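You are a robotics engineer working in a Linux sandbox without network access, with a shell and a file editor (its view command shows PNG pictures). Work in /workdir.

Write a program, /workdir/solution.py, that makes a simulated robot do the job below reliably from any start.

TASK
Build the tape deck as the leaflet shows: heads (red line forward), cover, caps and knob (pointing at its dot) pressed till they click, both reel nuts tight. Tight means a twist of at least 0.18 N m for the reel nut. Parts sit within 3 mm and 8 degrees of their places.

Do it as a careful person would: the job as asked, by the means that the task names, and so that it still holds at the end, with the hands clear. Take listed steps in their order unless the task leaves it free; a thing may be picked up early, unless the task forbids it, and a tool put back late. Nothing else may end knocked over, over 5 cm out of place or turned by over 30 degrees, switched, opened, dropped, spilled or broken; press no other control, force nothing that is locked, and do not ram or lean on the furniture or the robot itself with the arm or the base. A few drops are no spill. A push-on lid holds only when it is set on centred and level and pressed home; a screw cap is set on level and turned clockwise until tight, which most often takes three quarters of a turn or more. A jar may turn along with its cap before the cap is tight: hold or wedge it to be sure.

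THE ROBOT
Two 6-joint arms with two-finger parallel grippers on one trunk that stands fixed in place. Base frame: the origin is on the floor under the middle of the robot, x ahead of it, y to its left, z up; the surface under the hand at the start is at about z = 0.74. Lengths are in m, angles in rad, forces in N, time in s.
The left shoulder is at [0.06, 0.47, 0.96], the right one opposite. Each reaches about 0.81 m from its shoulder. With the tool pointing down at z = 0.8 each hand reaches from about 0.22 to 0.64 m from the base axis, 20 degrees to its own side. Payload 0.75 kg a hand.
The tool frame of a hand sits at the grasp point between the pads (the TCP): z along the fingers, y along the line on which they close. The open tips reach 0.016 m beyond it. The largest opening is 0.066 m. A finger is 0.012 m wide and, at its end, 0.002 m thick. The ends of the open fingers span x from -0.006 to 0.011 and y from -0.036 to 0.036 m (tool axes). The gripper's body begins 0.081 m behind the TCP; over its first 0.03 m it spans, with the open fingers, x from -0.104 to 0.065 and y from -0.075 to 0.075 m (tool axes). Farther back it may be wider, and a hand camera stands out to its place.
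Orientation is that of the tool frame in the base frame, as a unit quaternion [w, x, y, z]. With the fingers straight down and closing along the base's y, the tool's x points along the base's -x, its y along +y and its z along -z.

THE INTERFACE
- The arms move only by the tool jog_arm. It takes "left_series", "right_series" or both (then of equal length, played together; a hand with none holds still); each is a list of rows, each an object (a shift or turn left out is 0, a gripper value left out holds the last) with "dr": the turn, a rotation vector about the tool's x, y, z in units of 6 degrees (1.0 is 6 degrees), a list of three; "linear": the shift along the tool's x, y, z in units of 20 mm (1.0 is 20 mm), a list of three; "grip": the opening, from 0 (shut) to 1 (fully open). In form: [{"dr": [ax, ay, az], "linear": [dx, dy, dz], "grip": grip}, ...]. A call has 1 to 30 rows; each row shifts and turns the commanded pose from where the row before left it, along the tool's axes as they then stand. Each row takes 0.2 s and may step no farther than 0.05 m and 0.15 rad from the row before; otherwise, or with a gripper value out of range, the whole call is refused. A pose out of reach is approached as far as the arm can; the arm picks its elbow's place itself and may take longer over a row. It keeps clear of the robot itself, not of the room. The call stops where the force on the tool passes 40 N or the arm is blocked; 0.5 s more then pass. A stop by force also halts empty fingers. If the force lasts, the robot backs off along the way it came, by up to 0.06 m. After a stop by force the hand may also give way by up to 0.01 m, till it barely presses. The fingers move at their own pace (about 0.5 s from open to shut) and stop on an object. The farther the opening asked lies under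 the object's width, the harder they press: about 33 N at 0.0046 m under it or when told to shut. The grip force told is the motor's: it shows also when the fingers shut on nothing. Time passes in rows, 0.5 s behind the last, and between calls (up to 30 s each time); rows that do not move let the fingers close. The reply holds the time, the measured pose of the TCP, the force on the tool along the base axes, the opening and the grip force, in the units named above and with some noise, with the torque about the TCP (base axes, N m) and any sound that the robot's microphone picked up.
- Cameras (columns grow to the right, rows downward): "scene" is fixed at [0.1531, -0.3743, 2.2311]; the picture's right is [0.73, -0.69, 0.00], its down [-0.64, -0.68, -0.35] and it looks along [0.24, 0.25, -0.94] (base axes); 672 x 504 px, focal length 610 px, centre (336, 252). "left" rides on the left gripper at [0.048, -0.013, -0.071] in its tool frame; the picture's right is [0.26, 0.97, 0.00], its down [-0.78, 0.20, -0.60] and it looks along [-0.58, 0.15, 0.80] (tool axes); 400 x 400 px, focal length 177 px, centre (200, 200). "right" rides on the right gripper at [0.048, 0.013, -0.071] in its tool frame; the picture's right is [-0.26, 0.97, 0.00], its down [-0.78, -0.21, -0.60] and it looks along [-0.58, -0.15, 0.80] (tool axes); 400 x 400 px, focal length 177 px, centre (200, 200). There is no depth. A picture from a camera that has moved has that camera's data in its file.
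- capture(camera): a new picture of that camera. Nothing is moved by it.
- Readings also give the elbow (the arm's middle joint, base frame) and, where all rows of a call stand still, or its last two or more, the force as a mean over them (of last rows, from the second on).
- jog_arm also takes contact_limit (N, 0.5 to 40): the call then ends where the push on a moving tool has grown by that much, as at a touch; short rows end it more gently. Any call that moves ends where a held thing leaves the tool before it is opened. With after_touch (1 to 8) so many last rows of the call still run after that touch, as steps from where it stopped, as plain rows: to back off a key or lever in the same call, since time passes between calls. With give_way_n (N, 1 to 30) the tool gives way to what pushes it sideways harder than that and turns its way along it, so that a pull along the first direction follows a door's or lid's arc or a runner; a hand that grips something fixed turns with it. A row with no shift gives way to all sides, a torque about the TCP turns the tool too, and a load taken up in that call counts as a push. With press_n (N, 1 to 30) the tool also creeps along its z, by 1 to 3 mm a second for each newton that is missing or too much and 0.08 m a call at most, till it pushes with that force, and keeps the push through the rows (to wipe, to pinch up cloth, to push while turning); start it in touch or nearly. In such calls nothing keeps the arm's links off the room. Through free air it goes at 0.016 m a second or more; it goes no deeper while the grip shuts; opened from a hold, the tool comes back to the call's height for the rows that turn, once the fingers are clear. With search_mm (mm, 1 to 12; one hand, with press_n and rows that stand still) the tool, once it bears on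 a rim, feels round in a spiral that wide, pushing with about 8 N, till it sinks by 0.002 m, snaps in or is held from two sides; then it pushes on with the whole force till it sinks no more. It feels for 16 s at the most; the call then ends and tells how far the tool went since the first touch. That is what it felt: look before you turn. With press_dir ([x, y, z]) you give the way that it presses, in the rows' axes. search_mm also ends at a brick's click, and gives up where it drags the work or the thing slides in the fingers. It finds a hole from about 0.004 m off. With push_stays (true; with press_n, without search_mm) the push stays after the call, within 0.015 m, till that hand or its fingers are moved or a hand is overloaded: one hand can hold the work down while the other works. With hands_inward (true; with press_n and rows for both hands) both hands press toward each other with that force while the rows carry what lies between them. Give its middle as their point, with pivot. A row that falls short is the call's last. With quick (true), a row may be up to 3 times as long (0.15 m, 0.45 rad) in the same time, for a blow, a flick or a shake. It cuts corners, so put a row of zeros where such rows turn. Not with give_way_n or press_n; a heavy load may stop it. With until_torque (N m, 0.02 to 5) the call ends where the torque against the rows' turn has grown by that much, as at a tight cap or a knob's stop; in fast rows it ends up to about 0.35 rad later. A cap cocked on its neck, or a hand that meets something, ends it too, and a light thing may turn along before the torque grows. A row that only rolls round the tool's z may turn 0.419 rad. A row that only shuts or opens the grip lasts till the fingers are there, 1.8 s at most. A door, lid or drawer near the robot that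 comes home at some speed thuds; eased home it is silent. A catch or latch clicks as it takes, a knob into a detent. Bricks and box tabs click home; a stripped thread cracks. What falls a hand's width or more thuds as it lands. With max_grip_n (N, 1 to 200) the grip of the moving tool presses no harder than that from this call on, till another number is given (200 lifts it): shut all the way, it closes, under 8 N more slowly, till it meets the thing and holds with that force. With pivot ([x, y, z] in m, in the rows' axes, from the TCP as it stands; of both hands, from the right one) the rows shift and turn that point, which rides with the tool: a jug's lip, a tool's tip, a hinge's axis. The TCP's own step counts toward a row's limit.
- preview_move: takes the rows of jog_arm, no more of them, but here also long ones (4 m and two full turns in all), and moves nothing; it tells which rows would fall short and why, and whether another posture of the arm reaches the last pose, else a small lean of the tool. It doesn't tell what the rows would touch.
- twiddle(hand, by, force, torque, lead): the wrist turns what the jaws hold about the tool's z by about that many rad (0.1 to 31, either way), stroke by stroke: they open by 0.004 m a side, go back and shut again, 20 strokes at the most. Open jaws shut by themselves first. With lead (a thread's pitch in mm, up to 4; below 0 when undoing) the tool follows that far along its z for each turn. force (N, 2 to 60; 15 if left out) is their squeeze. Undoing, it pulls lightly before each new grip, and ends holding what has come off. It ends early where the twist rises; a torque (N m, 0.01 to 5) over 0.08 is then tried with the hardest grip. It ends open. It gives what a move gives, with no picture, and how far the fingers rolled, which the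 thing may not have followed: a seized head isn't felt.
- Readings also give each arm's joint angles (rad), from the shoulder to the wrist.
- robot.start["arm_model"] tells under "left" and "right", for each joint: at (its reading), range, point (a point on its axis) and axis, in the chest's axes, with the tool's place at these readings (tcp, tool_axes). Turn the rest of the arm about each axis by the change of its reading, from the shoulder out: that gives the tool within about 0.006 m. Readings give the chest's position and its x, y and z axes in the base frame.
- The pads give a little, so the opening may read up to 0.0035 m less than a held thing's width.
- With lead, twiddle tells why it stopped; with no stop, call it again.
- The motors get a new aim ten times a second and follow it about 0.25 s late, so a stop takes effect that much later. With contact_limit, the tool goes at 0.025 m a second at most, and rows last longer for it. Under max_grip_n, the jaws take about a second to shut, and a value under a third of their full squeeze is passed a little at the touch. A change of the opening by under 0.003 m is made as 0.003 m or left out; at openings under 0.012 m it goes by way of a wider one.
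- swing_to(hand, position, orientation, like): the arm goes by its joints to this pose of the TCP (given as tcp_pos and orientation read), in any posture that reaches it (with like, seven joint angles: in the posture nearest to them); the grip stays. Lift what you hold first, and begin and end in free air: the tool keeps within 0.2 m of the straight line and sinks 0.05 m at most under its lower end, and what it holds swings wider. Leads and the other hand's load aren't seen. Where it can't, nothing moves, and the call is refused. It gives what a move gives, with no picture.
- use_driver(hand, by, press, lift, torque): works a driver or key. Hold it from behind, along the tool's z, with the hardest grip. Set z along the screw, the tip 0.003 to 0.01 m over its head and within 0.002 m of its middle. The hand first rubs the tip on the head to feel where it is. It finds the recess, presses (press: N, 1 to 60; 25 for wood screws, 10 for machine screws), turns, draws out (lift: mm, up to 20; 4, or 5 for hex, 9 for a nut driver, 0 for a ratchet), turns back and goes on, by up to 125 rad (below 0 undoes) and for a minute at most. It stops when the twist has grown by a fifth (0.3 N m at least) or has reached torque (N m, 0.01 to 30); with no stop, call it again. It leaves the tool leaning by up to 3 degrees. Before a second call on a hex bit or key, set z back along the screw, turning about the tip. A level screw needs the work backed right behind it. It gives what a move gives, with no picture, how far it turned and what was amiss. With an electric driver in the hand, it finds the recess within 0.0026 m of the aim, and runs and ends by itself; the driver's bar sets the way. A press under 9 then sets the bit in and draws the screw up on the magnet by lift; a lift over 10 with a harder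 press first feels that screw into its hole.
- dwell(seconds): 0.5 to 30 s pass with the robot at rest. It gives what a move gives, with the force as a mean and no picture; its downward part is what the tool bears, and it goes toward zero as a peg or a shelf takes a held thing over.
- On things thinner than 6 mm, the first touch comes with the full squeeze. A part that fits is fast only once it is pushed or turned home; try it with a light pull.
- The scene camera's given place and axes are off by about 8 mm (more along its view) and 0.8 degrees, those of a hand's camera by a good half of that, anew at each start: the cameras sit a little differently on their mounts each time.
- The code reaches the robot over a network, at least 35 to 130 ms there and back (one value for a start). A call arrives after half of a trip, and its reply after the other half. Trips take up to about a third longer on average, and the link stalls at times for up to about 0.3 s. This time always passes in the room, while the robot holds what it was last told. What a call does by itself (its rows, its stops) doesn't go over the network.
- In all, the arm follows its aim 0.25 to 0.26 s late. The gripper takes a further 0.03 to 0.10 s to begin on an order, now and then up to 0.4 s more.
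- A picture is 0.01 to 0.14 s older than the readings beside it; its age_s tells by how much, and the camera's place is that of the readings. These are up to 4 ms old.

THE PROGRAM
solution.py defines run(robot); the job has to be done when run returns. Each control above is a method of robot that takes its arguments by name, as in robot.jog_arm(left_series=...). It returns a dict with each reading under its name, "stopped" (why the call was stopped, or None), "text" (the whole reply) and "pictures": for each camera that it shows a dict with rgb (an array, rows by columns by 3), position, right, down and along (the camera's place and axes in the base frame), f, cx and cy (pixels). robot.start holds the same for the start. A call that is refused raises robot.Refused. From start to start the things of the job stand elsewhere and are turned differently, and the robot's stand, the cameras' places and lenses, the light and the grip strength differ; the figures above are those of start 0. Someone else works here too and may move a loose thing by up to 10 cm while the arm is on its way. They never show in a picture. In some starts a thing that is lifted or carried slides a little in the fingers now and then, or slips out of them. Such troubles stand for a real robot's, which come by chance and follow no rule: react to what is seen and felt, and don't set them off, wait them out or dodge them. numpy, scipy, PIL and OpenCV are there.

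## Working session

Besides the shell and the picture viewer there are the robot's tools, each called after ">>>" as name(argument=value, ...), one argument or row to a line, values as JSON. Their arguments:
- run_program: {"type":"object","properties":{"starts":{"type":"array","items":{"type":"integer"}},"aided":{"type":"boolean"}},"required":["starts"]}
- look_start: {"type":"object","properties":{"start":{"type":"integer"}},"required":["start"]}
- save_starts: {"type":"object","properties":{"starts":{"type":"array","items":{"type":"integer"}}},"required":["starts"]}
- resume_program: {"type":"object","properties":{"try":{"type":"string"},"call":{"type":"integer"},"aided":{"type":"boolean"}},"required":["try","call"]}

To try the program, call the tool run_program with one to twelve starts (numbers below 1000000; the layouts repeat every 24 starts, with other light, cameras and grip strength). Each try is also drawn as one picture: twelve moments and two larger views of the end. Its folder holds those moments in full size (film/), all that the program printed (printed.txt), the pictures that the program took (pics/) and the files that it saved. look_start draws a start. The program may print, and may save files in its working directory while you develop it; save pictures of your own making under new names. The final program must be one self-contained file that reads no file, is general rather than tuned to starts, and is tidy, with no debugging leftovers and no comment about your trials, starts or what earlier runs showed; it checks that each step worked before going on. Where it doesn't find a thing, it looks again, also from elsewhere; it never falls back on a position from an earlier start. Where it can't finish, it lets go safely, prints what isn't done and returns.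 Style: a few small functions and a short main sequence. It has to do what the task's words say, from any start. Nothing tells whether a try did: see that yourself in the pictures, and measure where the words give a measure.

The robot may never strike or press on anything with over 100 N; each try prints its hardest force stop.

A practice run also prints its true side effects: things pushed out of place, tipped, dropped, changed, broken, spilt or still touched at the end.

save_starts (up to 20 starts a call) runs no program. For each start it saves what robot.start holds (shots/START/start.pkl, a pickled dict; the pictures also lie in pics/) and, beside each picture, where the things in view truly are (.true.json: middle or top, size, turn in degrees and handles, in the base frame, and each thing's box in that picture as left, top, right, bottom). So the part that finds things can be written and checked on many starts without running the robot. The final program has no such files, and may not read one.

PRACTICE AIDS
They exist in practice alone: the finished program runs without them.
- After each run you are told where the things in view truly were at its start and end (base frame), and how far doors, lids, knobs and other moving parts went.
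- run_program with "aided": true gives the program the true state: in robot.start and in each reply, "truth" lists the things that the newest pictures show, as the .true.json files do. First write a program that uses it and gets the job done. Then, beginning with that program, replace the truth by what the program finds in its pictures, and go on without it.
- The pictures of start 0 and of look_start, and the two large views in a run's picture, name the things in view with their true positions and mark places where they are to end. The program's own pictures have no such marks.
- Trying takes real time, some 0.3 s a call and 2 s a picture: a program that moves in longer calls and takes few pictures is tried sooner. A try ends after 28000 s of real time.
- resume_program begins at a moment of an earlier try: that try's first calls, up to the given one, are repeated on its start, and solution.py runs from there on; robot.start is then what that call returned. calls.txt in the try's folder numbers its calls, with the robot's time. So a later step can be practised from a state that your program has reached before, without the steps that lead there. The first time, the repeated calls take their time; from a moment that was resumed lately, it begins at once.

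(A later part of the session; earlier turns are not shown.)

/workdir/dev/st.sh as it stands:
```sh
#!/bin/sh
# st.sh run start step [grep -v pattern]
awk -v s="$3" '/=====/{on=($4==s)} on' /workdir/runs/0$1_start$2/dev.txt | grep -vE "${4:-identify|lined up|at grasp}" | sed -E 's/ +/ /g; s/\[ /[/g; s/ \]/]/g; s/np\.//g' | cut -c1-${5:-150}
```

>>> run_program(
  starts=[168,169,170,171,172,173,174,175,176,177,178,179],
)

```text
start 168: the program ran to its end; ended at 2820 s after 1349 calls; force stops 0; side effects: none; picture: runs/050_start168/film.png
truly, at the start (base frame, m): reel table middle [0.741, 0.374, 0.748], turned -113.0 degrees; full reel middle [0.616, 0.223, 0.782], turned -111.0 degrees; reel table middle [0.706, -0.46, 0.748], turned 24.0 degrees; empty reel middle [0.657, -0.338, 0.782], turned -74.0 degrees; roller spacer middle [0.42, 0.411, 0.745], turned 127.0 degrees; guide roller middle [0.515, -0.505, 0.747], turned 16.0 degrees; roller spacer middle [0.323, 0.211, 0.745], turned 29.0 degrees; guide roller middle [0.621, -0.542, 0.747], turned 34.0 degrees; roller spacer middle [0.354, -0.005, 0.745], turned -122.0 degrees; pinch roller middle [0.335, -0.172, 0.747], turned 154.0 degrees; reel nut middle [0.34, -0.444, 0.749], turned 143.0 degrees; reel nut middle [0.455, -0.489, 0.749], turned -178.0 degrees; roller cap middle [0.362, -0.257, 0.746], turned -94.0 degrees; roller cap middle [0.431, -0.342, 0.758], turned 74.0 degrees; roller cap middle [0.336, -0.38, 0.746], turned -114.0 degrees; erase head middle [0.523, 0.152, 0.75], turned -35.0 degrees
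truly, at the end (base frame, m): full reel middle [0.583, 0.03, 0.837], turned -3.0 degrees; reel table middle [0.583, -0.13, 0.823], turned -12.0 degrees; empty reel middle [0.583, -0.13, 0.837], turned -8.0 degrees; guide roller middle [0.485, 0.088, 0.832], turned 107.0 degrees; roller spacer middle [0.485, -0.188, 0.82], turned -70.0 degrees; guide roller middle [0.485, -0.188, 0.832], turned -59.0 degrees; pinch roller middle [0.433, -0.144, 0.832], turned 33.0 degrees; reel nut middle [0.583, 0.03, 0.852], turned 100.0 degrees; reel nut middle [0.583, -0.13, 0.852], turned 108.0 degrees; roller cap middle [0.485, 0.088, 0.847], turned -124.0 degrees; roller cap middle [0.485, -0.188, 0.847], turned -127.0 degrees; roller cap middle [0.433, -0.144, 0.847], turned 77.0 degrees; head cover middle [0.457, -0.038, 0.833], turned -90.0 degrees; speed knob middle [0.422, 0.075, 0.825], turned -88.0 degrees

start 169: the program ran to its end; ended at 2388 s after 1166 calls; force stops 0; side effects: none; picture: runs/050_start169/film.png
truly, at the start (base frame, m): reel table middle [0.514, 0.316, 0.748], turned 149.0 degrees; full reel middle [0.651, 0.084, 0.782], turned -100.0 degrees; reel table middle [0.63, -0.673, 0.748], turned 99.0 degrees; empty reel middle [0.633, -0.529, 0.782], turned -44.0 degrees; roller spacer middle [0.548, 0.148, 0.745], turned 111.0 degrees; guide roller middle [0.322, -0.56, 0.747], turned -18.0 degrees; roller spacer middle [0.326, 0.082, 0.745], turned -132.0 degrees; guide roller middle [0.32, -0.363, 0.747], turned -38.0 degrees; roller spacer middle [0.505, -0.008, 0.745], turned -149.0 degrees; pinch roller middle [0.566, -0.414, 0.747], turned -79.0 degrees; reel nut middle [0.395, -0.633, 0.755], turned -119.0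 degrees; reel nut middle [0.501, -0.657, 0.754], turned 176.0 degrees; roller cap middle [0.413, -0.432, 0.758], turned 32.0 degrees; roller cap middle [0.348, -0.43, 0.746], turned -135.0 degrees; roller cap middle [0.369, -0.511, 0.746], turned 91.0 degrees; erase head middle [0.495, 0.052, 0.758], turned -90.0 degrees
truly, at the end (base frame, m): reel table middle [0.583, -0.12, 0.823], turned -35.0 degrees; full reel middle [0.583, -0.12, 0.837], turned -92.0 degrees; reel table middle [0.583, -0.28, 0.823], turned 49.0 degrees; empty reel middle [0.583, -0.28, 0.837], turned -51.0 degrees; guide roller middle [0.485, -0.338, 0.832], turned 25.0 degrees; guide roller middle [0.485, -0.062, 0.832], turned 152.0 degrees; roller spacer middle [0.485, -0.062, 0.82], turned -146.0 degrees; pinch roller middle [0.433, -0.294, 0.832], turned 40.0 degrees; reel nut middle [0.583, -0.28, 0.852], turned -87.0 degrees; reel nut middle [0.583, -0.12, 0.852], turned 173.0 degrees; roller cap middle [0.485, -0.062, 0.847], turned 103.0 degrees; roller cap middle [0.485, -0.338, 0.847], turned -45.0 degrees; roller cap middle [0.433, -0.294, 0.847], turned 175.0 degrees; head cover middle [0.457, -0.188, 0.833], turned -90.0 degrees; speed knob middle [0.422, -0.075, 0.825], turned -91.0 degrees

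start 170: the program ran to its end; ended at 3075 s after 1567 calls; force stops 0; side effects: none; picture: runs/050_start170/film.png
truly, at the start (base frame, m): reel table middle [0.745, 0.431, 0.748], turned -26.0 degrees; full reel middle [0.753, 0.284, 0.782], turned -99.0 degrees; reel table middle [0.689, -0.449, 0.748], turned -106.0 degrees; empty reel middle [0.716, -0.311, 0.782], turned -60.0 degrees; roller spacer middle [0.5, 0.305, 0.757], turned 159.0 degrees; guide roller middle [0.377, -0.03, 0.747], turned 54.0 degrees; roller spacer middle [0.381, 0.196, 0.747], turned 173.0 degrees; guide roller middle [0.701, -0.208, 0.747], turned -115.0 degrees; roller spacer middle [0.601, 0.458, 0.745], turned -34.0 degrees; pinch roller middle [0.645, -0.516, 0.747], turned 138.0 degrees; reel nut middle [0.472, -0.455, 0.749], turned -113.0 degrees; reel nut middle [0.532, -0.504, 0.749], turned -162.0 degrees; roller cap middle [0.387, -0.289, 0.746], turned 178.0 degrees; roller cap middle [0.488, -0.285, 0.758], turned -171.0 degrees; roller cap middle [0.481, -0.319, 0.758], turned -165.0 degrees; erase head middle [0.465, 0.23, 0.758], turned -96.0 degrees
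truly, at the end (base frame, m): full reel middle [0.633, 0.08, 0.837], turned -56.0 degrees; reel table middle [0.633, -0.08, 0.823], turned -21.0 degrees; empty reel middle [0.633, -0.08, 0.837], turned -118.0 degrees; guide roller middle [0.535, 0.138, 0.832], turned 36.0 degrees; guide roller middle [0.535, -0.138, 0.832], turned -171.0 degrees; pinch roller middle [0.483, -0.094, 0.832], turned 104.0 degrees; reel nut middle [0.633, 0.08, 0.852], turned 42.0 degrees; reel nut middle [0.633, -0.08, 0.852], turned -64.0 degrees; roller cap middle [0.483, -0.094, 0.847], turned 117.0 degrees; roller cap middle [0.535, 0.138, 0.847], turned -134.0 degrees; roller cap middle [0.535, -0.138, 0.847], turned 132.0 degrees; head cover middle [0.507, 0.012, 0.833], turned -90.0 degrees; speed knob middle [0.472, 0.125, 0.825], turned -90.0 degrees

start 171: the program ran to its end; ended at 2579 s after 1284 calls; force stops 0; side effects: none; picture: runs/050_start171/film.png
truly, at the start (base frame, m): reel table middle [0.673, 0.21, 0.748], turned 75.0 degrees; full reel middle [0.515, 0.185, 0.782], turned -115.0 degrees; reel table middle [0.617, -0.497, 0.748], turned 166.0 degrees; empty reel middle [0.501, -0.393, 0.782], turned -50.0 degrees; roller spacer middle [0.249, -0.044, 0.745], turned 59.0 degrees; guide roller middle [0.598, -0.195, 0.747], turned -178.0 degrees; roller spacer middle [0.577, 0.33, 0.745], turned 148.0 degrees; guide roller middle [0.265, -0.489, 0.747], turned -5.0 degrees; roller spacer middle [0.267, 0.21, 0.745], turned -16.0 degrees; pinch roller middle [0.411, -0.324, 0.759], turned -116.0 degrees; reel nut middle [0.233, -0.438, 0.749], turned -175.0 degrees; reel nut middle [0.345, -0.559, 0.749], turned -151.0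 degrees; roller cap middle [0.246, -0.295, 0.746], turned 178.0 degrees; roller cap middle [0.306, -0.368, 0.758], turned -115.0 degrees; roller cap middle [0.234, -0.373, 0.746], turned 1.0 degrees; erase head middle [0.439, 0.191, 0.75], turned 33.0 degrees
truly, at the end (base frame, m): reel table middle [0.48, -0.025, 0.823], turned 27.0 degrees; full reel middle [0.48, -0.024, 0.837], turned -101.0 degrees; reel table middle [0.477, -0.185, 0.823], turned 67.0 degrees; empty reel middle [0.477, -0.185, 0.837], turned -101.0 degrees; roller spacer middle [0.383, 0.035, 0.82], turned -100.0 degrees; guide roller middle [0.383, 0.035, 0.832], turned -147.0 degrees; guide roller middle [0.377, -0.241, 0.832], turned 20.0 degrees; pinch roller middle [0.327, -0.196, 0.832], turned 21.0 degrees; reel nut middle [0.48, -0.025, 0.852], turned 45.0 degrees; reel nut middle [0.477, -0.185, 0.852], turned -114.0 degrees; roller cap middle [0.383, 0.035, 0.847], turned 99.0 degrees; roller cap middle [0.378, -0.241, 0.847], turned 4.0 degrees; roller cap middle [0.326, -0.196, 0.847], turned -150.0 degrees; head cover middle [0.352, -0.09, 0.833], turned -91.0 degrees; speed knob middle [0.32, 0.023, 0.825], turned -93.0 degrees

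start 172: the program ran to its end; ended at 2852 s after 1515 calls; force stops 0; side effects: none; picture: runs/050_start172/film.png
truly, at the start (base frame, m): reel table middle [0.622, 0.184, 0.748], turned -143.0 degrees; full reel middle [0.53, 0.129, 0.782], turned -113.0 degrees; reel table middle [0.615, -0.349, 0.748], turned 82.0 degrees; empty reel middle [0.476, -0.465, 0.782], turned -97.0 degrees; roller spacer middle [0.539, 0.284, 0.745], turned -37.0 degrees; guide roller middle [0.224, -0.55, 0.747], turned 122.0 degrees; roller spacer middle [0.248, -0.138, 0.745], turned 33.0 degrees; guide roller middle [0.598, -0.205, 0.747], turned 92.0 degrees; roller spacer middle [0.26, 0.049, 0.745], turned -66.0 degrees; pinch roller middle [0.611, -0.426, 0.747], turned -22.0 degrees; reel nut middle [0.303, -0.616, 0.749], turned 105.0 degrees; reel nut middle [0.476, -0.607, 0.749], turned -31.0 degrees; roller cap middle [0.276, -0.389, 0.758], turned -42.0 degrees; roller cap middle [0.282, -0.438, 0.758], turned -134.0 degrees; roller cap middle [0.319, -0.477, 0.758], turned -14.0 degrees; erase head middle [0.419, 0.045, 0.75], turned -98.0 degrees
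truly, at the end (base frame, m): reel table middle [0.483, -0.07, 0.823], turned -136.0 degrees; full reel middle [0.483, -0.07, 0.837], turned -102.0 degrees; reel table middle [0.483, -0.23, 0.823], turned -157.0 degrees; empty reel middle [0.483, -0.23, 0.837], turned -87.0 degrees; guide roller middle [0.385, -0.288, 0.832], turned 142.0 degrees; guide roller middle [0.385, -0.012, 0.832], turned 93.0 degrees; roller spacer middle [0.385, -0.012, 0.82], turned -131.0 degrees; pinch roller middle [0.333, -0.244, 0.832], turned 131.0 degrees; reel nut middle [0.483, -0.23, 0.852], turned 36.0 degrees; reel nut middle [0.483, -0.07, 0.852], turned -128.0 degrees; roller cap middle [0.385, -0.012, 0.847], turned 10.0 degrees; roller cap middle [0.385, -0.288, 0.847], turned 106.0 degrees; roller cap middle [0.333, -0.244, 0.847], turned -134.0 degrees; head cover middle [0.357, -0.138, 0.833], turned -90.0 degrees; speed knob middle [0.322, -0.025, 0.825], turned -90.0 degrees

start 173: the program ran to its end; ended at 2629 s after 1274 calls; force stops 0; side effects: none; picture: runs/050_start173/film.png
truly, at the start (base frame, m): reel table middle [0.638, 0.33, 0.748], turned -172.0 degrees; full reel middle [0.554, 0.141, 0.782], turned -95.0 degrees; reel table middle [0.252, -0.605, 0.748], turned -113.0 degrees; empty reel middle [0.521, -0.441, 0.782], turned -83.0 degrees; roller spacer middle [0.512, 0.317, 0.745], turned 93.0 degrees; guide roller middle [0.446, -0.449, 0.753], turned 98.0 degrees; roller spacer middle [0.237, -0.171, 0.745], turned -53.0 degrees; guide roller middle [0.237, -0.42, 0.747], turned 5.0 degrees; roller spacer middle [0.502, 0.246, 0.745], turned -72.0 degrees; pinch roller middle [0.346, -0.408, 0.759], turned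 82.0 degrees; reel nut middle [0.395, -0.53, 0.761], turned 81.0 degrees; reel nut middle [0.471, -0.545, 0.749], turned -60.0 degrees; roller cap middle [0.272, -0.355, 0.746], turned 50.0 degrees; roller cap middle [0.344, -0.455, 0.758], turned -83.0 degrees; roller cap middle [0.24, -0.524, 0.746], turned -177.0 degrees; erase head middle [0.441, 0.073, 0.75], turned 171.0 degrees
truly, at the end (base frame, m): reel table middle [0.483, -0.07, 0.823], turned 177.0 degrees; full reel middle [0.483, -0.07, 0.837], turned -101.0 degrees; reel table middle [0.483, -0.23, 0.823], turned 62.0 degrees; empty reel middle [0.483, -0.231, 0.837], turned -11.0 degrees; guide roller middle [0.385, -0.288, 0.832], turned 114.0 degrees; roller spacer middle [0.385, -0.012, 0.82], turned 48.0 degrees; guide roller middle [0.386, -0.012, 0.832], turned -144.0 degrees; pinch roller middle [0.333, -0.244, 0.832], turned -8.0 degrees; reel nut middle [0.483, -0.07, 0.852], turned -147.0 degrees; reel nut middle [0.483, -0.23, 0.852], turned -163.0 degrees; roller cap middle [0.385, -0.012, 0.847], turned -43.0 degrees; roller cap middle [0.385, -0.288, 0.847], turned 72.0 degrees; roller cap middle [0.333, -0.244, 0.847], turned 150.0 degrees; head cover middle [0.357, -0.138, 0.833], turned -90.0 degrees; speed knob middle [0.322, -0.025, 0.825], turned -87.0 degrees

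start 174: the program ran to its end; ended at 2412 s after 1171 calls; force stops 0; side effects: none; picture: runs/050_start174/film.png
truly, at the start (base frame, m): reel table middle [0.586, 0.264, 0.748], turned -108.0 degrees; full reel middle [0.525, 0.122, 0.782], turned -98.0 degrees; reel table middle [0.61, -0.538, 0.748], turned 72.0 degrees; empty reel middle [0.601, -0.42, 0.782], turned -91.0 degrees; roller spacer middle [0.612, 0.155, 0.745], turned -79.0 degrees; guide roller middle [0.291, -0.633, 0.747], turned -21.0 degrees; roller spacer middle [0.239, -0.011, 0.745], turned -28.0 degrees; guide roller middle [0.436, -0.648, 0.747], turned 40.0 degrees; roller spacer middle [0.251, 0.128, 0.745], turned 159.0 degrees; pinch roller middle [0.493, -0.521, 0.747], turned -166.0 degrees; reel nut middle [0.366, -0.527, 0.761], turned -9.0 degrees; reel nut middle [0.432, -0.569, 0.749], turned 49.0 degrees; roller cap middle [0.349, -0.372, 0.758], turned 173.0 degrees; roller cap middle [0.257, -0.43, 0.746], turned -161.0 degrees; roller cap middle [0.253, -0.37, 0.746], turned -6.0 degrees; erase head middle [0.446, 0.075, 0.75], turned 180.0 degrees
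truly, at the end (base frame, m): reel table middle [0.483, -0.07, 0.823], turned 175.0 degrees; full reel middle [0.483, -0.07, 0.837], turned -100.0 degrees; reel table middle [0.483, -0.23, 0.823], turned 177.0 degrees; empty reel middle [0.483, -0.23, 0.837], turned 155.0 degrees; guide roller middle [0.385, -0.012, 0.832], turned 128.0 degrees; roller spacer middle [0.385, -0.012, 0.82], turned 127.0 degrees; guide roller middle [0.385, -0.288, 0.832], turned 158.0 degrees; pinch roller middle [0.333, -0.244, 0.832], turned -10.0 degrees; reel nut middle [0.483, -0.07, 0.852], turned 49.0 degrees; reel nut middle [0.483, -0.23, 0.852], turned -83.0 degrees; roller cap middle [0.385, -0.012, 0.847], turned -10.0 degrees; roller cap middle [0.333, -0.244, 0.847], turned 144.0 degrees; roller cap middle [0.385, -0.288, 0.847], turned 44.0 degrees; head cover middle [0.357, -0.138, 0.833], turned -90.0 degrees; speed knob middle [0.322, -0.025, 0.825], turned -94.0 degrees

start 175: the program ran to its end; ended at 2235 s after 1069 calls; force stops 0; side effects: none; picture: runs/050_start175/film.png
truly, at the start (base frame, m): reel table middle [0.521, 0.375, 0.748], turned 163.0 degrees; full reel middle [0.551, 0.236, 0.782], turned -112.0 degrees; reel table middle [0.657, -0.482, 0.748], turned -163.0 degrees; empty reel middle [0.559, -0.35, 0.782], turned -92.0 degrees; roller spacer middle [0.278, -0.028, 0.745], turned 59.0 degrees; guide roller middle [0.311, -0.407, 0.747], turned -58.0 degrees; roller spacer middle [0.304, 0.313, 0.745], turned 141.0 degrees; guide roller middle [0.306, -0.24, 0.747], turned 63.0 degrees; roller spacer middle [0.643, 0.186, 0.745], turned -86.0 degrees; pinch roller middle [0.507, -0.46, 0.747], turned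 -141.0 degrees; reel nut middle [0.386, -0.497, 0.749], turned -55.0 degrees; reel nut middle [0.428, -0.442, 0.761], turned -93.0 degrees; roller cap middle [0.35, -0.265, 0.758], turned 168.0 degrees; roller cap middle [0.265, -0.301, 0.746], turned -1.0 degrees; roller cap middle [0.401, -0.381, 0.758], turned 149.0 degrees; erase head middle [0.483, 0.236, 0.75], turned -99.0 degrees
truly, at the end (base frame, m): full reel middle [0.533, 0.03, 0.837], turned -101.0 degrees; reel table middle [0.533, -0.13, 0.823], turned -162.0 degrees; empty reel middle [0.533, -0.13, 0.837], turned -49.0 degrees; guide roller middle [0.435, -0.188, 0.832], turned 25.0 degrees; guide roller middle [0.435, 0.088, 0.832], turned -3.0 degrees; pinch roller middle [0.383, -0.144, 0.832], turned 60.0 degrees; reel nut middle [0.533, -0.13, 0.852], turned 124.0 degrees; reel nut middle [0.533, 0.03, 0.852], turned 24.0 degrees; roller cap middle [0.435, 0.088, 0.847], turned 133.0 degrees; roller cap middle [0.383, -0.144, 0.847], turned -111.0 degrees; roller cap middle [0.435, -0.188, 0.847], turned -72.0 degrees; head cover middle [0.407, -0.038, 0.833], turned -90.0 degrees; speed knob middle [0.372, 0.075, 0.825], turned -92.0 degrees

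start 176: the program ran to its end; ended at 2359 s after 1126 calls; force stops 0; side effects: none; picture: runs/050_start176/film.png
truly, at the start (base frame, m): reel table middle [0.488, 0.407, 0.748], turned -163.0 degrees; full reel middle [0.525, 0.158, 0.782], turned -146.0 degrees; reel table middle [0.531, -0.592, 0.748], turned -121.0 degrees; empty reel middle [0.565, -0.421, 0.782], turned -64.0 degrees; roller spacer middle [0.3, -0.007, 0.745], turned -30.0 degrees; guide roller middle [0.301, -0.18, 0.747], turned -79.0 degrees; roller spacer middle [0.516, 0.321, 0.745], turned -78.0 degrees; guide roller middle [0.662, -0.245, 0.747], turned -173.0 degrees; roller spacer middle [0.321, 0.407, 0.745], turned 2.0 degrees; pinch roller middle [0.42, -0.62, 0.747], turned 132.0 degrees; reel nut middle [0.295, -0.537, 0.749], turned 108.0 degrees; reel nut middle [0.421, -0.552, 0.761], turned -65.0 degrees; roller cap middle [0.291, -0.346, 0.746], turned 150.0 degrees; roller cap middle [0.293, -0.447, 0.746], turned -23.0 degrees; roller cap middle [0.386, -0.498, 0.758], turned -81.0 degrees; erase head middle [0.378, 0.085, 0.758], turned -94.0 degrees
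truly, at the end (base frame, m): reel table middle [0.533, -0.07, 0.823], turned 96.0 degrees; full reel middle [0.533, -0.07, 0.837], turned 150.0 degrees; reel table middle [0.533, -0.23, 0.823], turned -157.0 degrees; empty reel middle [0.533, -0.23, 0.837], turned -109.0 degrees; roller spacer middle [0.435, -0.012, 0.82], turned -45.0 degrees; guide roller middle [0.435, -0.012, 0.832], turned -82.0 degrees; guide roller middle [0.435, -0.288, 0.832], turned -173.0 degrees; pinch roller middle [0.383, -0.244, 0.832], turned -34.0 degrees; reel nut middle [0.533, -0.23, 0.852], turned -44.0 degrees; reel nut middle [0.533, -0.07, 0.852], turned 20.0 degrees; roller cap middle [0.435, -0.012, 0.847], turned 7.0 degrees; roller cap middle [0.383, -0.244, 0.847], turned -26.0 degrees; roller cap middle [0.435, -0.288, 0.847], turned -139.0 degrees; erase head middle [0.407, -0.101, 0.831], turned -92.0 degrees; head cover middle [0.407, -0.138, 0.833], turned -90.0 degrees; speed knob middle [0.372, -0.025, 0.825], turned -90.0 degrees

start 177: the program ran to its end; ended at 2326 s after 1150 calls; force stops 0; side effects: none; picture: runs/050_start177/film.png
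truly, at the start (base frame, m): reel table middle [0.573, 0.247, 0.748], turned -98.0 degrees; full reel middle [0.655, 0.125, 0.782], turned -108.0 degrees; reel table middle [0.627, -0.592, 0.748], turned 5.0 degrees; empty reel middle [0.594, -0.435, 0.782], turned -99.0 degrees; roller spacer middle [0.447, 0.217, 0.745], turned -102.0 degrees; guide roller middle [0.454, -0.4, 0.759], turned 46.0 degrees; roller spacer middle [0.297, 0.287, 0.745], turned 177.0 degrees; guide roller middle [0.391, -0.634, 0.747], turned 172.0 degrees; roller spacer middle [0.475, 0.071, 0.745], turned 140.0 degrees; pinch roller middle [0.538, -0.537, 0.747], turned -171.0 degrees; reel nut middle [0.368, -0.584, 0.749], turned -120.0 degrees; reel nut middle [0.473, -0.534, 0.749], turned 141.0 degrees; roller cap middle [0.301, -0.363, 0.746], turned -101.0 degrees; roller cap middle [0.371, -0.434, 0.758], turned -92.0 degrees; roller cap middle [0.302, -0.41, 0.746], turned 31.0 degrees; erase head middle [0.528, 0.108, 0.75], turned -179.0 degrees
truly, at the end (base frame, m): reel table middle [0.533, -0.07, 0.823], turned -77.0 degrees; full reel middle [0.533, -0.07, 0.837], turned -86.0 degrees; reel table middle [0.533, -0.23, 0.823], turned -36.0 degrees; empty reel middle [0.533, -0.23, 0.837], turned -89.0 degrees; guide roller middle [0.435, -0.012, 0.832], turned -79.0 degrees; guide roller middle [0.435, -0.288, 0.832], turned -154.0 degrees; roller spacer middle [0.435, -0.012, 0.82], turned 157.0 degrees; pinch roller middle [0.383, -0.244, 0.832], turned 153.0 degrees; reel nut middle [0.533, -0.23, 0.852], turned 87.0 degrees; reel nut middle [0.533, -0.07, 0.852], turned -57.0 degrees; roller cap middle [0.435, -0.012, 0.847], turned 130.0 degrees; roller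 cap middle [0.435, -0.288, 0.847], turned 132.0 degrees; roller cap middle [0.383, -0.244, 0.847], turned 142.0 degrees; head cover middle [0.407, -0.138, 0.833], turned -89.0 degrees; speed knob middle [0.372, -0.025, 0.825], turned -89.0 degrees

start 178: the program ran to its end; ended at 3200 s after 1553 calls; force stops 0; side effects: none; picture: runs/050_start178/film.png
truly, at the start (base frame, m): reel table middle [0.666, 0.228, 0.748], turned 34.0 degrees; full reel middle [0.632, 0.11, 0.782], turned -93.0 degrees; reel table middle [0.645, -0.528, 0.748], turned 108.0 degrees; empty reel middle [0.547, -0.434, 0.782], turned -74.0 degrees; roller spacer middle [0.587, 0.257, 0.745], turned -104.0 degrees; guide roller middle [0.48, -0.567, 0.747], turned 128.0 degrees; roller spacer middle [0.296, 0.138, 0.745], turned 76.0 degrees; guide roller middle [0.623, -0.364, 0.747], turned 122.0 degrees; roller spacer middle [0.296, 0.015, 0.745], turned 84.0 degrees; pinch roller middle [0.352, -0.59, 0.747], turned -78.0 degrees; reel nut middle [0.285, -0.567, 0.749], turned 178.0 degrees; reel nut middle [0.425, -0.628, 0.749], turned -168.0 degrees; roller cap middle [0.282, -0.227, 0.746], turned -13.0 degrees; roller cap middle [0.345, -0.422, 0.758], turned -112.0 degrees; roller cap middle [0.304, -0.407, 0.746], turned 25.0 degrees; erase head middle [0.505, 0.068, 0.75], turned 108.0 degrees
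truly, at the end (base frame, m): reel table middle [0.533, -0.07, 0.823], turned 30.0 degrees; full reel middle [0.533, -0.07, 0.837], turned -77.0 degrees; reel table middle [0.533, -0.23, 0.823], turned 85.0 degrees; empty reel middle [0.533, -0.23, 0.837], turned -99.0 degrees; guide roller middle [0.435, -0.288, 0.832], turned 156.0 degrees; guide roller middle [0.435, -0.012, 0.832], turned 96.0 degrees; roller spacer middle [0.435, -0.012, 0.82], turned 79.0 degrees; pinch roller middle [0.383, -0.244, 0.832], turned 34.0 degrees; reel nut middle [0.533, -0.07, 0.852], turned 156.0 degrees; reel nut middle [0.533, -0.23, 0.852], turned 125.0 degrees; roller cap middle [0.435, -0.012, 0.847], turned 95.0 degrees; roller cap middle [0.435, -0.288, 0.847], turned -80.0 degrees; roller cap middle [0.383, -0.244, 0.847], turned -34.0 degrees; head cover middle [0.407, -0.138, 0.833], turned -89.0 degrees; speed knob middle [0.372, -0.025, 0.825], turned -92.0 degrees

start 179: the program ran to its end; ended at 2983 s after 1511 calls; force stops 1, the hardest at 40 N; side effects: none; picture: runs/050_start179/film.png
truly, at the start (base frame, m): reel table middle [0.628, 0.336, 0.748], turned 29.0 degrees; full reel middle [0.626, 0.08, 0.782], turned -111.0 degrees; reel table middle [0.659, -0.709, 0.748], turned 23.0 degrees; empty reel middle [0.619, -0.486, 0.782], turned -64.0 degrees; roller spacer middle [0.569, 0.188, 0.745], turned 166.0 degrees; guide roller middle [0.694, -0.564, 0.747], turned 33.0 degrees; roller spacer middle [0.47, 0.273, 0.745], turned 152.0 degrees; guide roller middle [0.686, -0.439, 0.747], turned 101.0 degrees; roller spacer middle [0.327, -0.021, 0.745], turned 153.0 degrees; pinch roller middle [0.539, -0.607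, 0.755], turned 29.0 degrees; reel nut middle [0.363, -0.619, 0.749], turned -152.0 degrees; reel nut middle [0.441, -0.684, 0.749], turned -81.0 degrees; roller cap middle [0.339, -0.349, 0.746], turned 44.0 degrees; roller cap middle [0.427, -0.487, 0.758], turned 71.0 degrees; roller cap middle [0.363, -0.493, 0.746], turned 20.0 degrees; erase head middle [0.549, 0.006, 0.75], turned -134.0 degrees
truly, at the end (base frame, m): reel table middle [0.583, -0.12, 0.823], turned -22.0 degrees; full reel middle [0.583, -0.12, 0.837], turned -88.0 degrees; reel table middle [0.583, -0.28, 0.823], turned -33.0 degrees; empty reel middle [0.583, -0.28, 0.837], turned -61.0 degrees; guide roller middle [0.485, -0.338, 0.832], turned -156.0 degrees; guide roller middle [0.485, -0.062, 0.832], turned 43.0 degrees; roller spacer middle [0.485, -0.062, 0.82], turned 68.0 degrees; pinch roller middle [0.433, -0.294, 0.832], turned 25.0 degrees; reel nut middle [0.583, -0.12, 0.852], turned -2.0 degrees; reel nut middle [0.583, -0.28, 0.852], turned 18.0 degrees; roller cap middle [0.485, -0.062, 0.847], turned -103.0 degrees; roller cap middle [0.485, -0.338, 0.847], turned 102.0 degrees; roller cap middle [0.433, -0.294, 0.847], turned 65.0 degrees; head cover middle [0.457, -0.188, 0.833], turned -90.0 degrees; speed knob middle [0.422, -0.075, 0.825], turned -90.0 degrees
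```

```bash
cd /workdir && python3 dev/sum.py 50; grep -h calibrated runs/050*/dev.txt | awk '{print}' | grep -E " 0\.[0-8]" ; grep -c FAILED runs/050*/dev.txt | tr '\n' ' '; cat runs/050*/printed.txt | head
```

```text
168  S:85s  | 0:154s m slid m | 1:386s m !it is no longer where it was seek m m !it has slipped out of the fing seek m m | 2:147s m slid m | 3:135s m m slid | 18:425s m t 
169  S:88s  | 0:150s m slid slid m | 1:135s m slid m 
170  S:81s  | 0:376s m push seek m m | 1:147s m m slid slid | 2:200s m !it is no longer where it was seek m m | 7:265s seek seek m | 18:476s m m t | 19:460s m t 
171  S:84s  | 2:129s m slid m | 7:116s m slid m | 8:267s m 
172  S:81s  | 0:157s m slid m | 1:133s m slid m | 6:78s m slid slid | 7:132s m m slid | 13:62s m slid | 17:70s m slid | 18:650s m slid !it does not take the thread m slid t | 19:582s m !it does not take the thread m t 
173  S:84s  | 4:98s m slid | 9:309s seek seek m !it is no longer where it was m 
174  S:83s  | 3:226s m m m push | 18:349s m slid t 
175  S:80s  | 0:147s m slid m | 5:77s m slid | 8:78s m slid 
176  S:83s  | 2:139s m slid m | 3:106s m slid 
177  S:82s  | 8:91s m push 
178  S:85s  | 0:387s m !it has slipped out of the fing m m !it has slipped out of the fing seek m slid m | 1:167s m m slid | 2:223s m m m | 4:79s m slid | 13:214s m !it has slipped out of the fing seek m slid m !it has slipped out of the fing m | 14:98s m slid | 18:564s m m t 
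179  S:87s  | 1:152s m slid m | 3:212s m m push m | 4:217s m slid slid slid !no place for the knob seek m | 6:129s m m slid | 8:112s drag m | 9:106s seek m | 10:193s seek seek m | 18:382s m t !the right hand has met somethi t 
  51    88 calibrated left [0.99 0.99 0.99 1.   0.99 0.99 0.99 0.79] 1.00
runs/050_start168/dev.txt:0 runs/050_start169/dev.txt:0 runs/050_start170/dev.txt:0 runs/050_start171/dev.txt:0 runs/050_start172/dev.txt:0 runs/050_start173/dev.txt:0 runs/050_start174/dev.txt:0 runs/050_start175/dev.txt:0 runs/050_start176/dev.txt:0 runs/050_start177/dev.txt:0 runs/050_start178/dev.txt:0 runs/050_start179/dev.txt:0 
```

```bash
cd /workdir && dev/st.sh 50 170 0 'identify|lined up|orient|at grasp' 170; echo; dev/st.sh 50 179 4 'identify|lined up|orient|at grasp' 170; echo; dev/st.sh 50 179 18 'identify|lined up|orient|at grasp' 190 | tail -32
```

```text
 64 99 ===== 0 erase head
 72 132 inspected erase head [-110.66 229.63 -52.5] -> erase head [-110.97 229.15 -52.5] up [0. 0. 1.] score 1.05
 72 132 move left tool z [-0.04 -0.34 -0.94] x [-0.1 -0.93 0.34] way [0. 0. 1.] cost 0.6
 74 137 hover erase head score 1.48 moved [-0.26 0.08 0.]
 80 145 gripped 20.8 of 22.0 miss in tool [0.06 0.76 0.39 -1.27 -2.84 0.77]
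 82 146 gauge 0.77 was 0.62 shift [0.32 0.01 0.21] turn [0. -2.43 -0.] w 20.8
 82 146 next True [-68. 49. 17.5] up [0. 0. 1.] tool z [-0. -0.34 -0.94] cost 0.2
 84 149 gauge 0.80 was 0.68 shift [0.41 0.01 0.12] turn [0. -1.96 0.] w 20.8
 89 165 searched False [1.3 -0.65 5.27] sank
 91 166 gauge 0.81 was 0.67 shift [0.67 0.02 -0.05] turn [0. -1.48 0.] w 20.8
 96 186 searched False [0.97 -0.86 5.52] sank
 98 187 gauge 0.81 was 0.80 shift [0.14 -0. -0.06] turn [0. -0.91 -0.] w 20.8
 107 214 searched False [1.02 -0.86 5.52] sank
 109 215 gauge 0.83 was 0.83 shift [0.13 0.01 -0.33] turn [-0. 0.14 0.] w 20.8
 118 245 searched False [0.55 -2.98 -1.59] sank
 120 250 pressed False [0.44 -2.77 -0.88] [-2.2, 0.7, 1.1]
 127 263 examined erase head [-0.54 -0.69 -9.89 0. 0. 3.07] score 0.28
 129 267 deck 1.00 [-0.52 -0.04 0. -0. -0. 0.29]
 142 288 pushed home False [-0.38 1.56 -15.] [-2.7, 2.1, -0.6]
 149 302 examined erase head [-5.96 0.9 -3.11 0. 0. 1.5] score 0.24
 151 306 deck 1.00 [-0.19 -0.31 -0. 0. 0. -0.28]
 159 323 inspected erase head [-68.54 48.31 10.11] -> erase head [-55.68 55.64 10.95] up [-0.17 0.6 -0.78] score 0.34
 165 335 seek erase head 3 [-67 92 10] 1.36 [150 405 -48] 0.82 [-96 399 -29] 0.56 [-61 -27 10] 0.41 [-60 55 10] 0.39 [-61 16 10] 0.28
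 173 351 inspected erase head [-67.61 92.79 10.] -> erase head [-67.97 92.39 10.] up [0. 0. -1.] score 1.48
 181 368 inspected erase head [-67.97 92.39 10.] -> erase head [-68.08 92.63 10.] up [0. 0. -1.] score 1.50
 181 368 move right tool z [0.16 0.75 -0.64] x [-0.13 -0.63 -0.77] way [0. 0. 1.] cost 7.9
 184 382 hover erase head score 1.73 moved [0.03 1.6 0.]
 190 390 gripped 20.8 of 22.0 miss in tool [-0.52 1.03 -0.32 -4.66 -0.51 -1.23]
 192 392 gauge 1.25 was 1.00 shift [-0.37 0.02 -0.29] turn [-0. 1.37 -0.] w 20.8
 192 392 next False [-115. -10. 10.] up [0. 1. 0.] tool z [0. 0.64 -0.77] cost 5.3
 194 397 gauge 1.25 was 1.04 shift [0.06 -0. -0.21] turn [-0. 4.95 -0.] w 20.8
 199 404 set down [-0.98 0.66 -1.03]
 210 420 inspected erase head [-115. -10. 10.] -> erase head [-116. -9.38 10.] up [0. 1. 0.] score 1.33
 210 420 move left tool z [0. -0.64 -0.77] x [-0. 0.77 -0.64] way [0. 0. 1.] cost 2.3
 213 431 hover erase head score 1.46 moved [0.74 -0.83 0.]
 220 440 gripped 20.8 of 22.0 miss in tool [-0.21 -0.52 0.67 -2.38 -2.56 1.62]
 222 441 gauge 0.94 was 0.35 shift [-2.43 -0.06 0.76] turn [-0. 4.24 -0.] w 20.8
 222 441 next True [-68. 49. 20.] up [0. 0. 1.] tool z [-0. -0.77 -0.64] cost 1.5
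 224 447 gauge 0.91 was 0.19 shift [-2.59 -0.03 1.29] turn [-0. 1.73 -0.] w 20.8
 227 466 searched True [0.24 -1.76 1.42] sank
 234 475 examined erase head [-0.71 0.13 0.53 0. 0. 1.75] score 1.06

 400 761 ===== 4 knob
 406 770 inspected knob [-85.43 184.9 -66.] -> knob [-82.44 185.34 -62.73] up [-0.28 -0.38 0.88] score 0.95
 406 770 move left tool z [0.31 -0.36 -0.88] x [-0.02 -0.93 0.37] way [-0.31 0.36 0.88] cost 5.6
 410 791 hover knob score 0.75 moved [-1.87 -1.02 0.]
 420 805 gripped 24.7 of 25.0 miss in tool [-0.04 -2.1 -0.48 -2.94 4.88 -12.04]
 422 806 gauge 0.35 was -0.34 shift [-9.4 -0.02 -0.16] turn [0. 0.42 -0.] SLID w 24.7
 422 806 next False [-195. 220. -66.] up [0. 0. 1.] tool z [0.01 0. -1.] cost 2.9
 424 809 gauge 0.81 was 0.32 shift [-0.94 0.03 -2.82] turn [-0. 60.28 0.] SLID w 24.7
 425 810 next False [-195. 220. -66.] up [0. 0. 1.] tool z [0.01 0. -1.] cost 2.9
 427 812 gauge 0.83 was 0.36 shift [-1.72 0.02 -1.78] turn [0. 60.56 -0.] SLID w 24.7
 427 812 PRINT Trouble with the knob: no place for the knob.
 427 812 TROUBLE no place for the knob
 433 824 deck 1.00 [-0.11 0.04 0. 0. 0. 0.26]
 441 842 inspected knob [-193.62 216.8 -66.] -> knob [-187.38 218.23 -62.] up [0. -1. 0.] score -0.24
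 447 855 seek knob 3 [-157 232 -66] 1.46 [72 274 -60] 0.85 [-98 54 12] 0.38 [105 226 -59] 0.33 [174 203 -59] 0.30 [69 244 -12] 0.28
 453 868 inspected knob [-157.6 232.62 -66.] -> knob [-158.2 232.53 -66.] up [0. 0. 1.] score 1.49
 459 879 inspected knob [-158.2 232.53 -66.] -> knob [-158.21 232.68 -66.] up [0. 0. 1.] score 1.51
 459 879 move right tool z [0.11 0.07 -0.99] x [0.81 0.57 0.13] way [0. 0. 1.] cost 1.4
 464 897 hover knob score 1.50 moved [2.74 0.24 0.]
 475 913 gripped 24.6 of 25.0 miss in tool [0.97 -0.08 1.15 0.71 2.42 5.14]
 477 914 gauge 0.96 was 0.95 shift [0.32 0.03 -0.41] turn [-0.54 -0.51 3.96] w 24.6
 477 914 next True [-103. 124.5 7.5] up [0. 0. 1.] tool z [0.14 -0.03 -0.99] cost 0.1
 479 917 gauge 1.07 was 1.03 shift [0.4 -0.01 -0.3] turn [-0.25 1.37 1.98] w 24.6
 484 940 searched False [0.93 0.04 0.54] sank
 486 944 pressed False [0.6 0.41 -1.95] [-1.2, 0.6, 2.9]
 493 954 examined knob [1.13 0.05 1.12 0. 0. 4.74] score 1.29
 502 970 pointed -4.736787307457529
 509 978 examined knob [1.14 0.56 1.09 0. 0. 0.19] score 1.30

1216 2297 pulled 7.5 [0.3, 0.8, -2.1] None
1223 2307 pecked [0. 0. 0.] [0.08 -0.01 2.53] [-0.9, -1.1, -2.7]
1224 2308 pulled 0.6 [0.3, 1.3, -0.4] stopped
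1231 2317 examined reel nut [2.08 0.06 0.53 0. 0. 0.] score 1.21
1233 2319 deck 0.97 [-0.21 0.55 -0. -0. -0. -0.13]
1233 2319 stroke right sweep 120 tool z [0. 0.5 -0.87] cost 2.7
1245 2339 PRINT Trouble with the reel nut: the right hand has met something.
1245 2339 TROUBLE the right hand has met something
1251 2347 deck 0.99 [-0.41 0.06 0. 0. 0. 0.39]
1255 2353 examined reel nut [1.35 -0.01 0.23 0. 0. 0.] score 1.24
1255 2353 stroke right sweep 120 tool z [0. 0.5 -0.87] cost 2.7
1270 2383 turned [-0.3 0.24 -115.46] tip [62.24 78.86 34.06] w 25.1 [-0.5, -1.2, -0.9] [0.1, -0.18, 0.07] None
1275 2396 turned [-0.2 -0.28 -116.41] tip [62.97 78.35 37.25] w 26.7 [-2.1, -2.3, -0.9] [0.01, 0.14, 0.07] None
1279 2409 turned [0.37 0.07 -115.82] tip [63.45 78.43 37.05] w 25.3 [-2.1, -2.0, 0.2] [0.05, -0.07, 0.07] None
1283 2422 turned [-0.47 -0.13 -115.93] tip [60.96 79.76 37.16] w 26.0 [-3.4, -2.3, -1.0] [0.03, 0.08, 0.01] None
1288 2436 turned [0.38 -0.21 -116.94] tip [63.27 78.54 36.93] w 26.7 [-2.0, -1.3, 0.5] [-0.06, 0.09, 0.03] None
1292 2448 turned [0.3 -0.3 -116.35] tip [63.44 78.18 38.25] w 25.6 [-4.8, -4.2, 0.9] [0.08, 0.06, 0.08] None
1296 2461 turned [-0.21 0.27 -116.] tip [61.91 78.95 36.57] w 26.7 [-2.4, -3.0, -0.3] [0.13, 0.08, 0.1] None
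1300 2474 turned [-0.11 0.38 -116.31] tip [62.15 79.01 38.2] w 26.5 [-3.7, -2.9, 0.8] [0.06, 0.08, 0.05] None
1304 2486 turned [0.05 0.02 -116.] tip [63.81 78.27 36.63] w 26.1 [-1.4, -3.7, 0.6] [0.11, -0.12, 0.08] None
1308 2499 turned [-0.4 0.2 -116.14] tip [62.08 78.92 36.53] w 26.9 [-3.7, -2.8, 0.4] [0.24, -0.2, 0.07] None
1313 2513 turned [0.91 -0.2 -115.49] tip [64.2 77.76 36.7] w 25.6 [4.1, 1.5, -1.0] [-0.18, 0.02, 0.09] None
1318 2526 turned [0.18 -0.05 -116.75] tip [62.74 78.78 36.67] w 26.7 [-3.3, -2.5, -0.6] [0.06, 0.0, 0.06] None
1322 2539 turned [0. 0.52 -116.94] tip [61.67 79.22 36.38] w 26.6 [-4.1, -2.2, 0.2] [0.08, 0.13, 0.04] None
1327 2553 turned [-0. 0.51 -115.77] tip [62.74 78.56 38.13] w 26.5 [-4.8, -3.0, -0.5] [0.21, -0.09, 0.05] None
1331 2566 turned [0.55 0.2 -115.7] tip [62.53 78.9 37.74] w 26.9 [-5.1, -3.7, 1.8] [0.22, -0.1, 0.02] None
1335 2580 turned [-0.07 0.11 -115.61] tip [62.3 78.84 37.24] w 26.4 [-2.4, -3.3, -0.4] [0.13, -0.12, 0.05] None
1339 2592 turned [0.06 -0.03 -116.71] tip [63.18 78.31 37.43] w 26.8 [-2.2, -2.1, 0.4] [0.13, -0.11, 0.05] None
1343 2605 turned [0.26 0.57 -115.69] tip [63.24 78.41 37.86] w 26.6 [-2.4, -3.0, 0.1] [0.22, -0.11, 0.08] None
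1348 2618 turned [0.22 -0.41 -76.73] tip [62.41 80.73 37.53] w 26.5 [-0.5, -0.1, 4.4] [0.01, 0.07, -0.31] stopped in row 20 (right hand): the torque grew by the amount asked; the commanded p
1353 2626 turned [0.05 -0.56 -20.13] tip [61.29 85.64 37.59] w 26.4 [-0.4, 0.1, -2.9] [-0.02, -0.09, -0.29] stopped in row 7 (right hand): the torque grew by the amount asked; the commanded 
1360 2635 examined reel nut [1.54 -0.29 -4.46 0. 0. 0.] score 1.17
```

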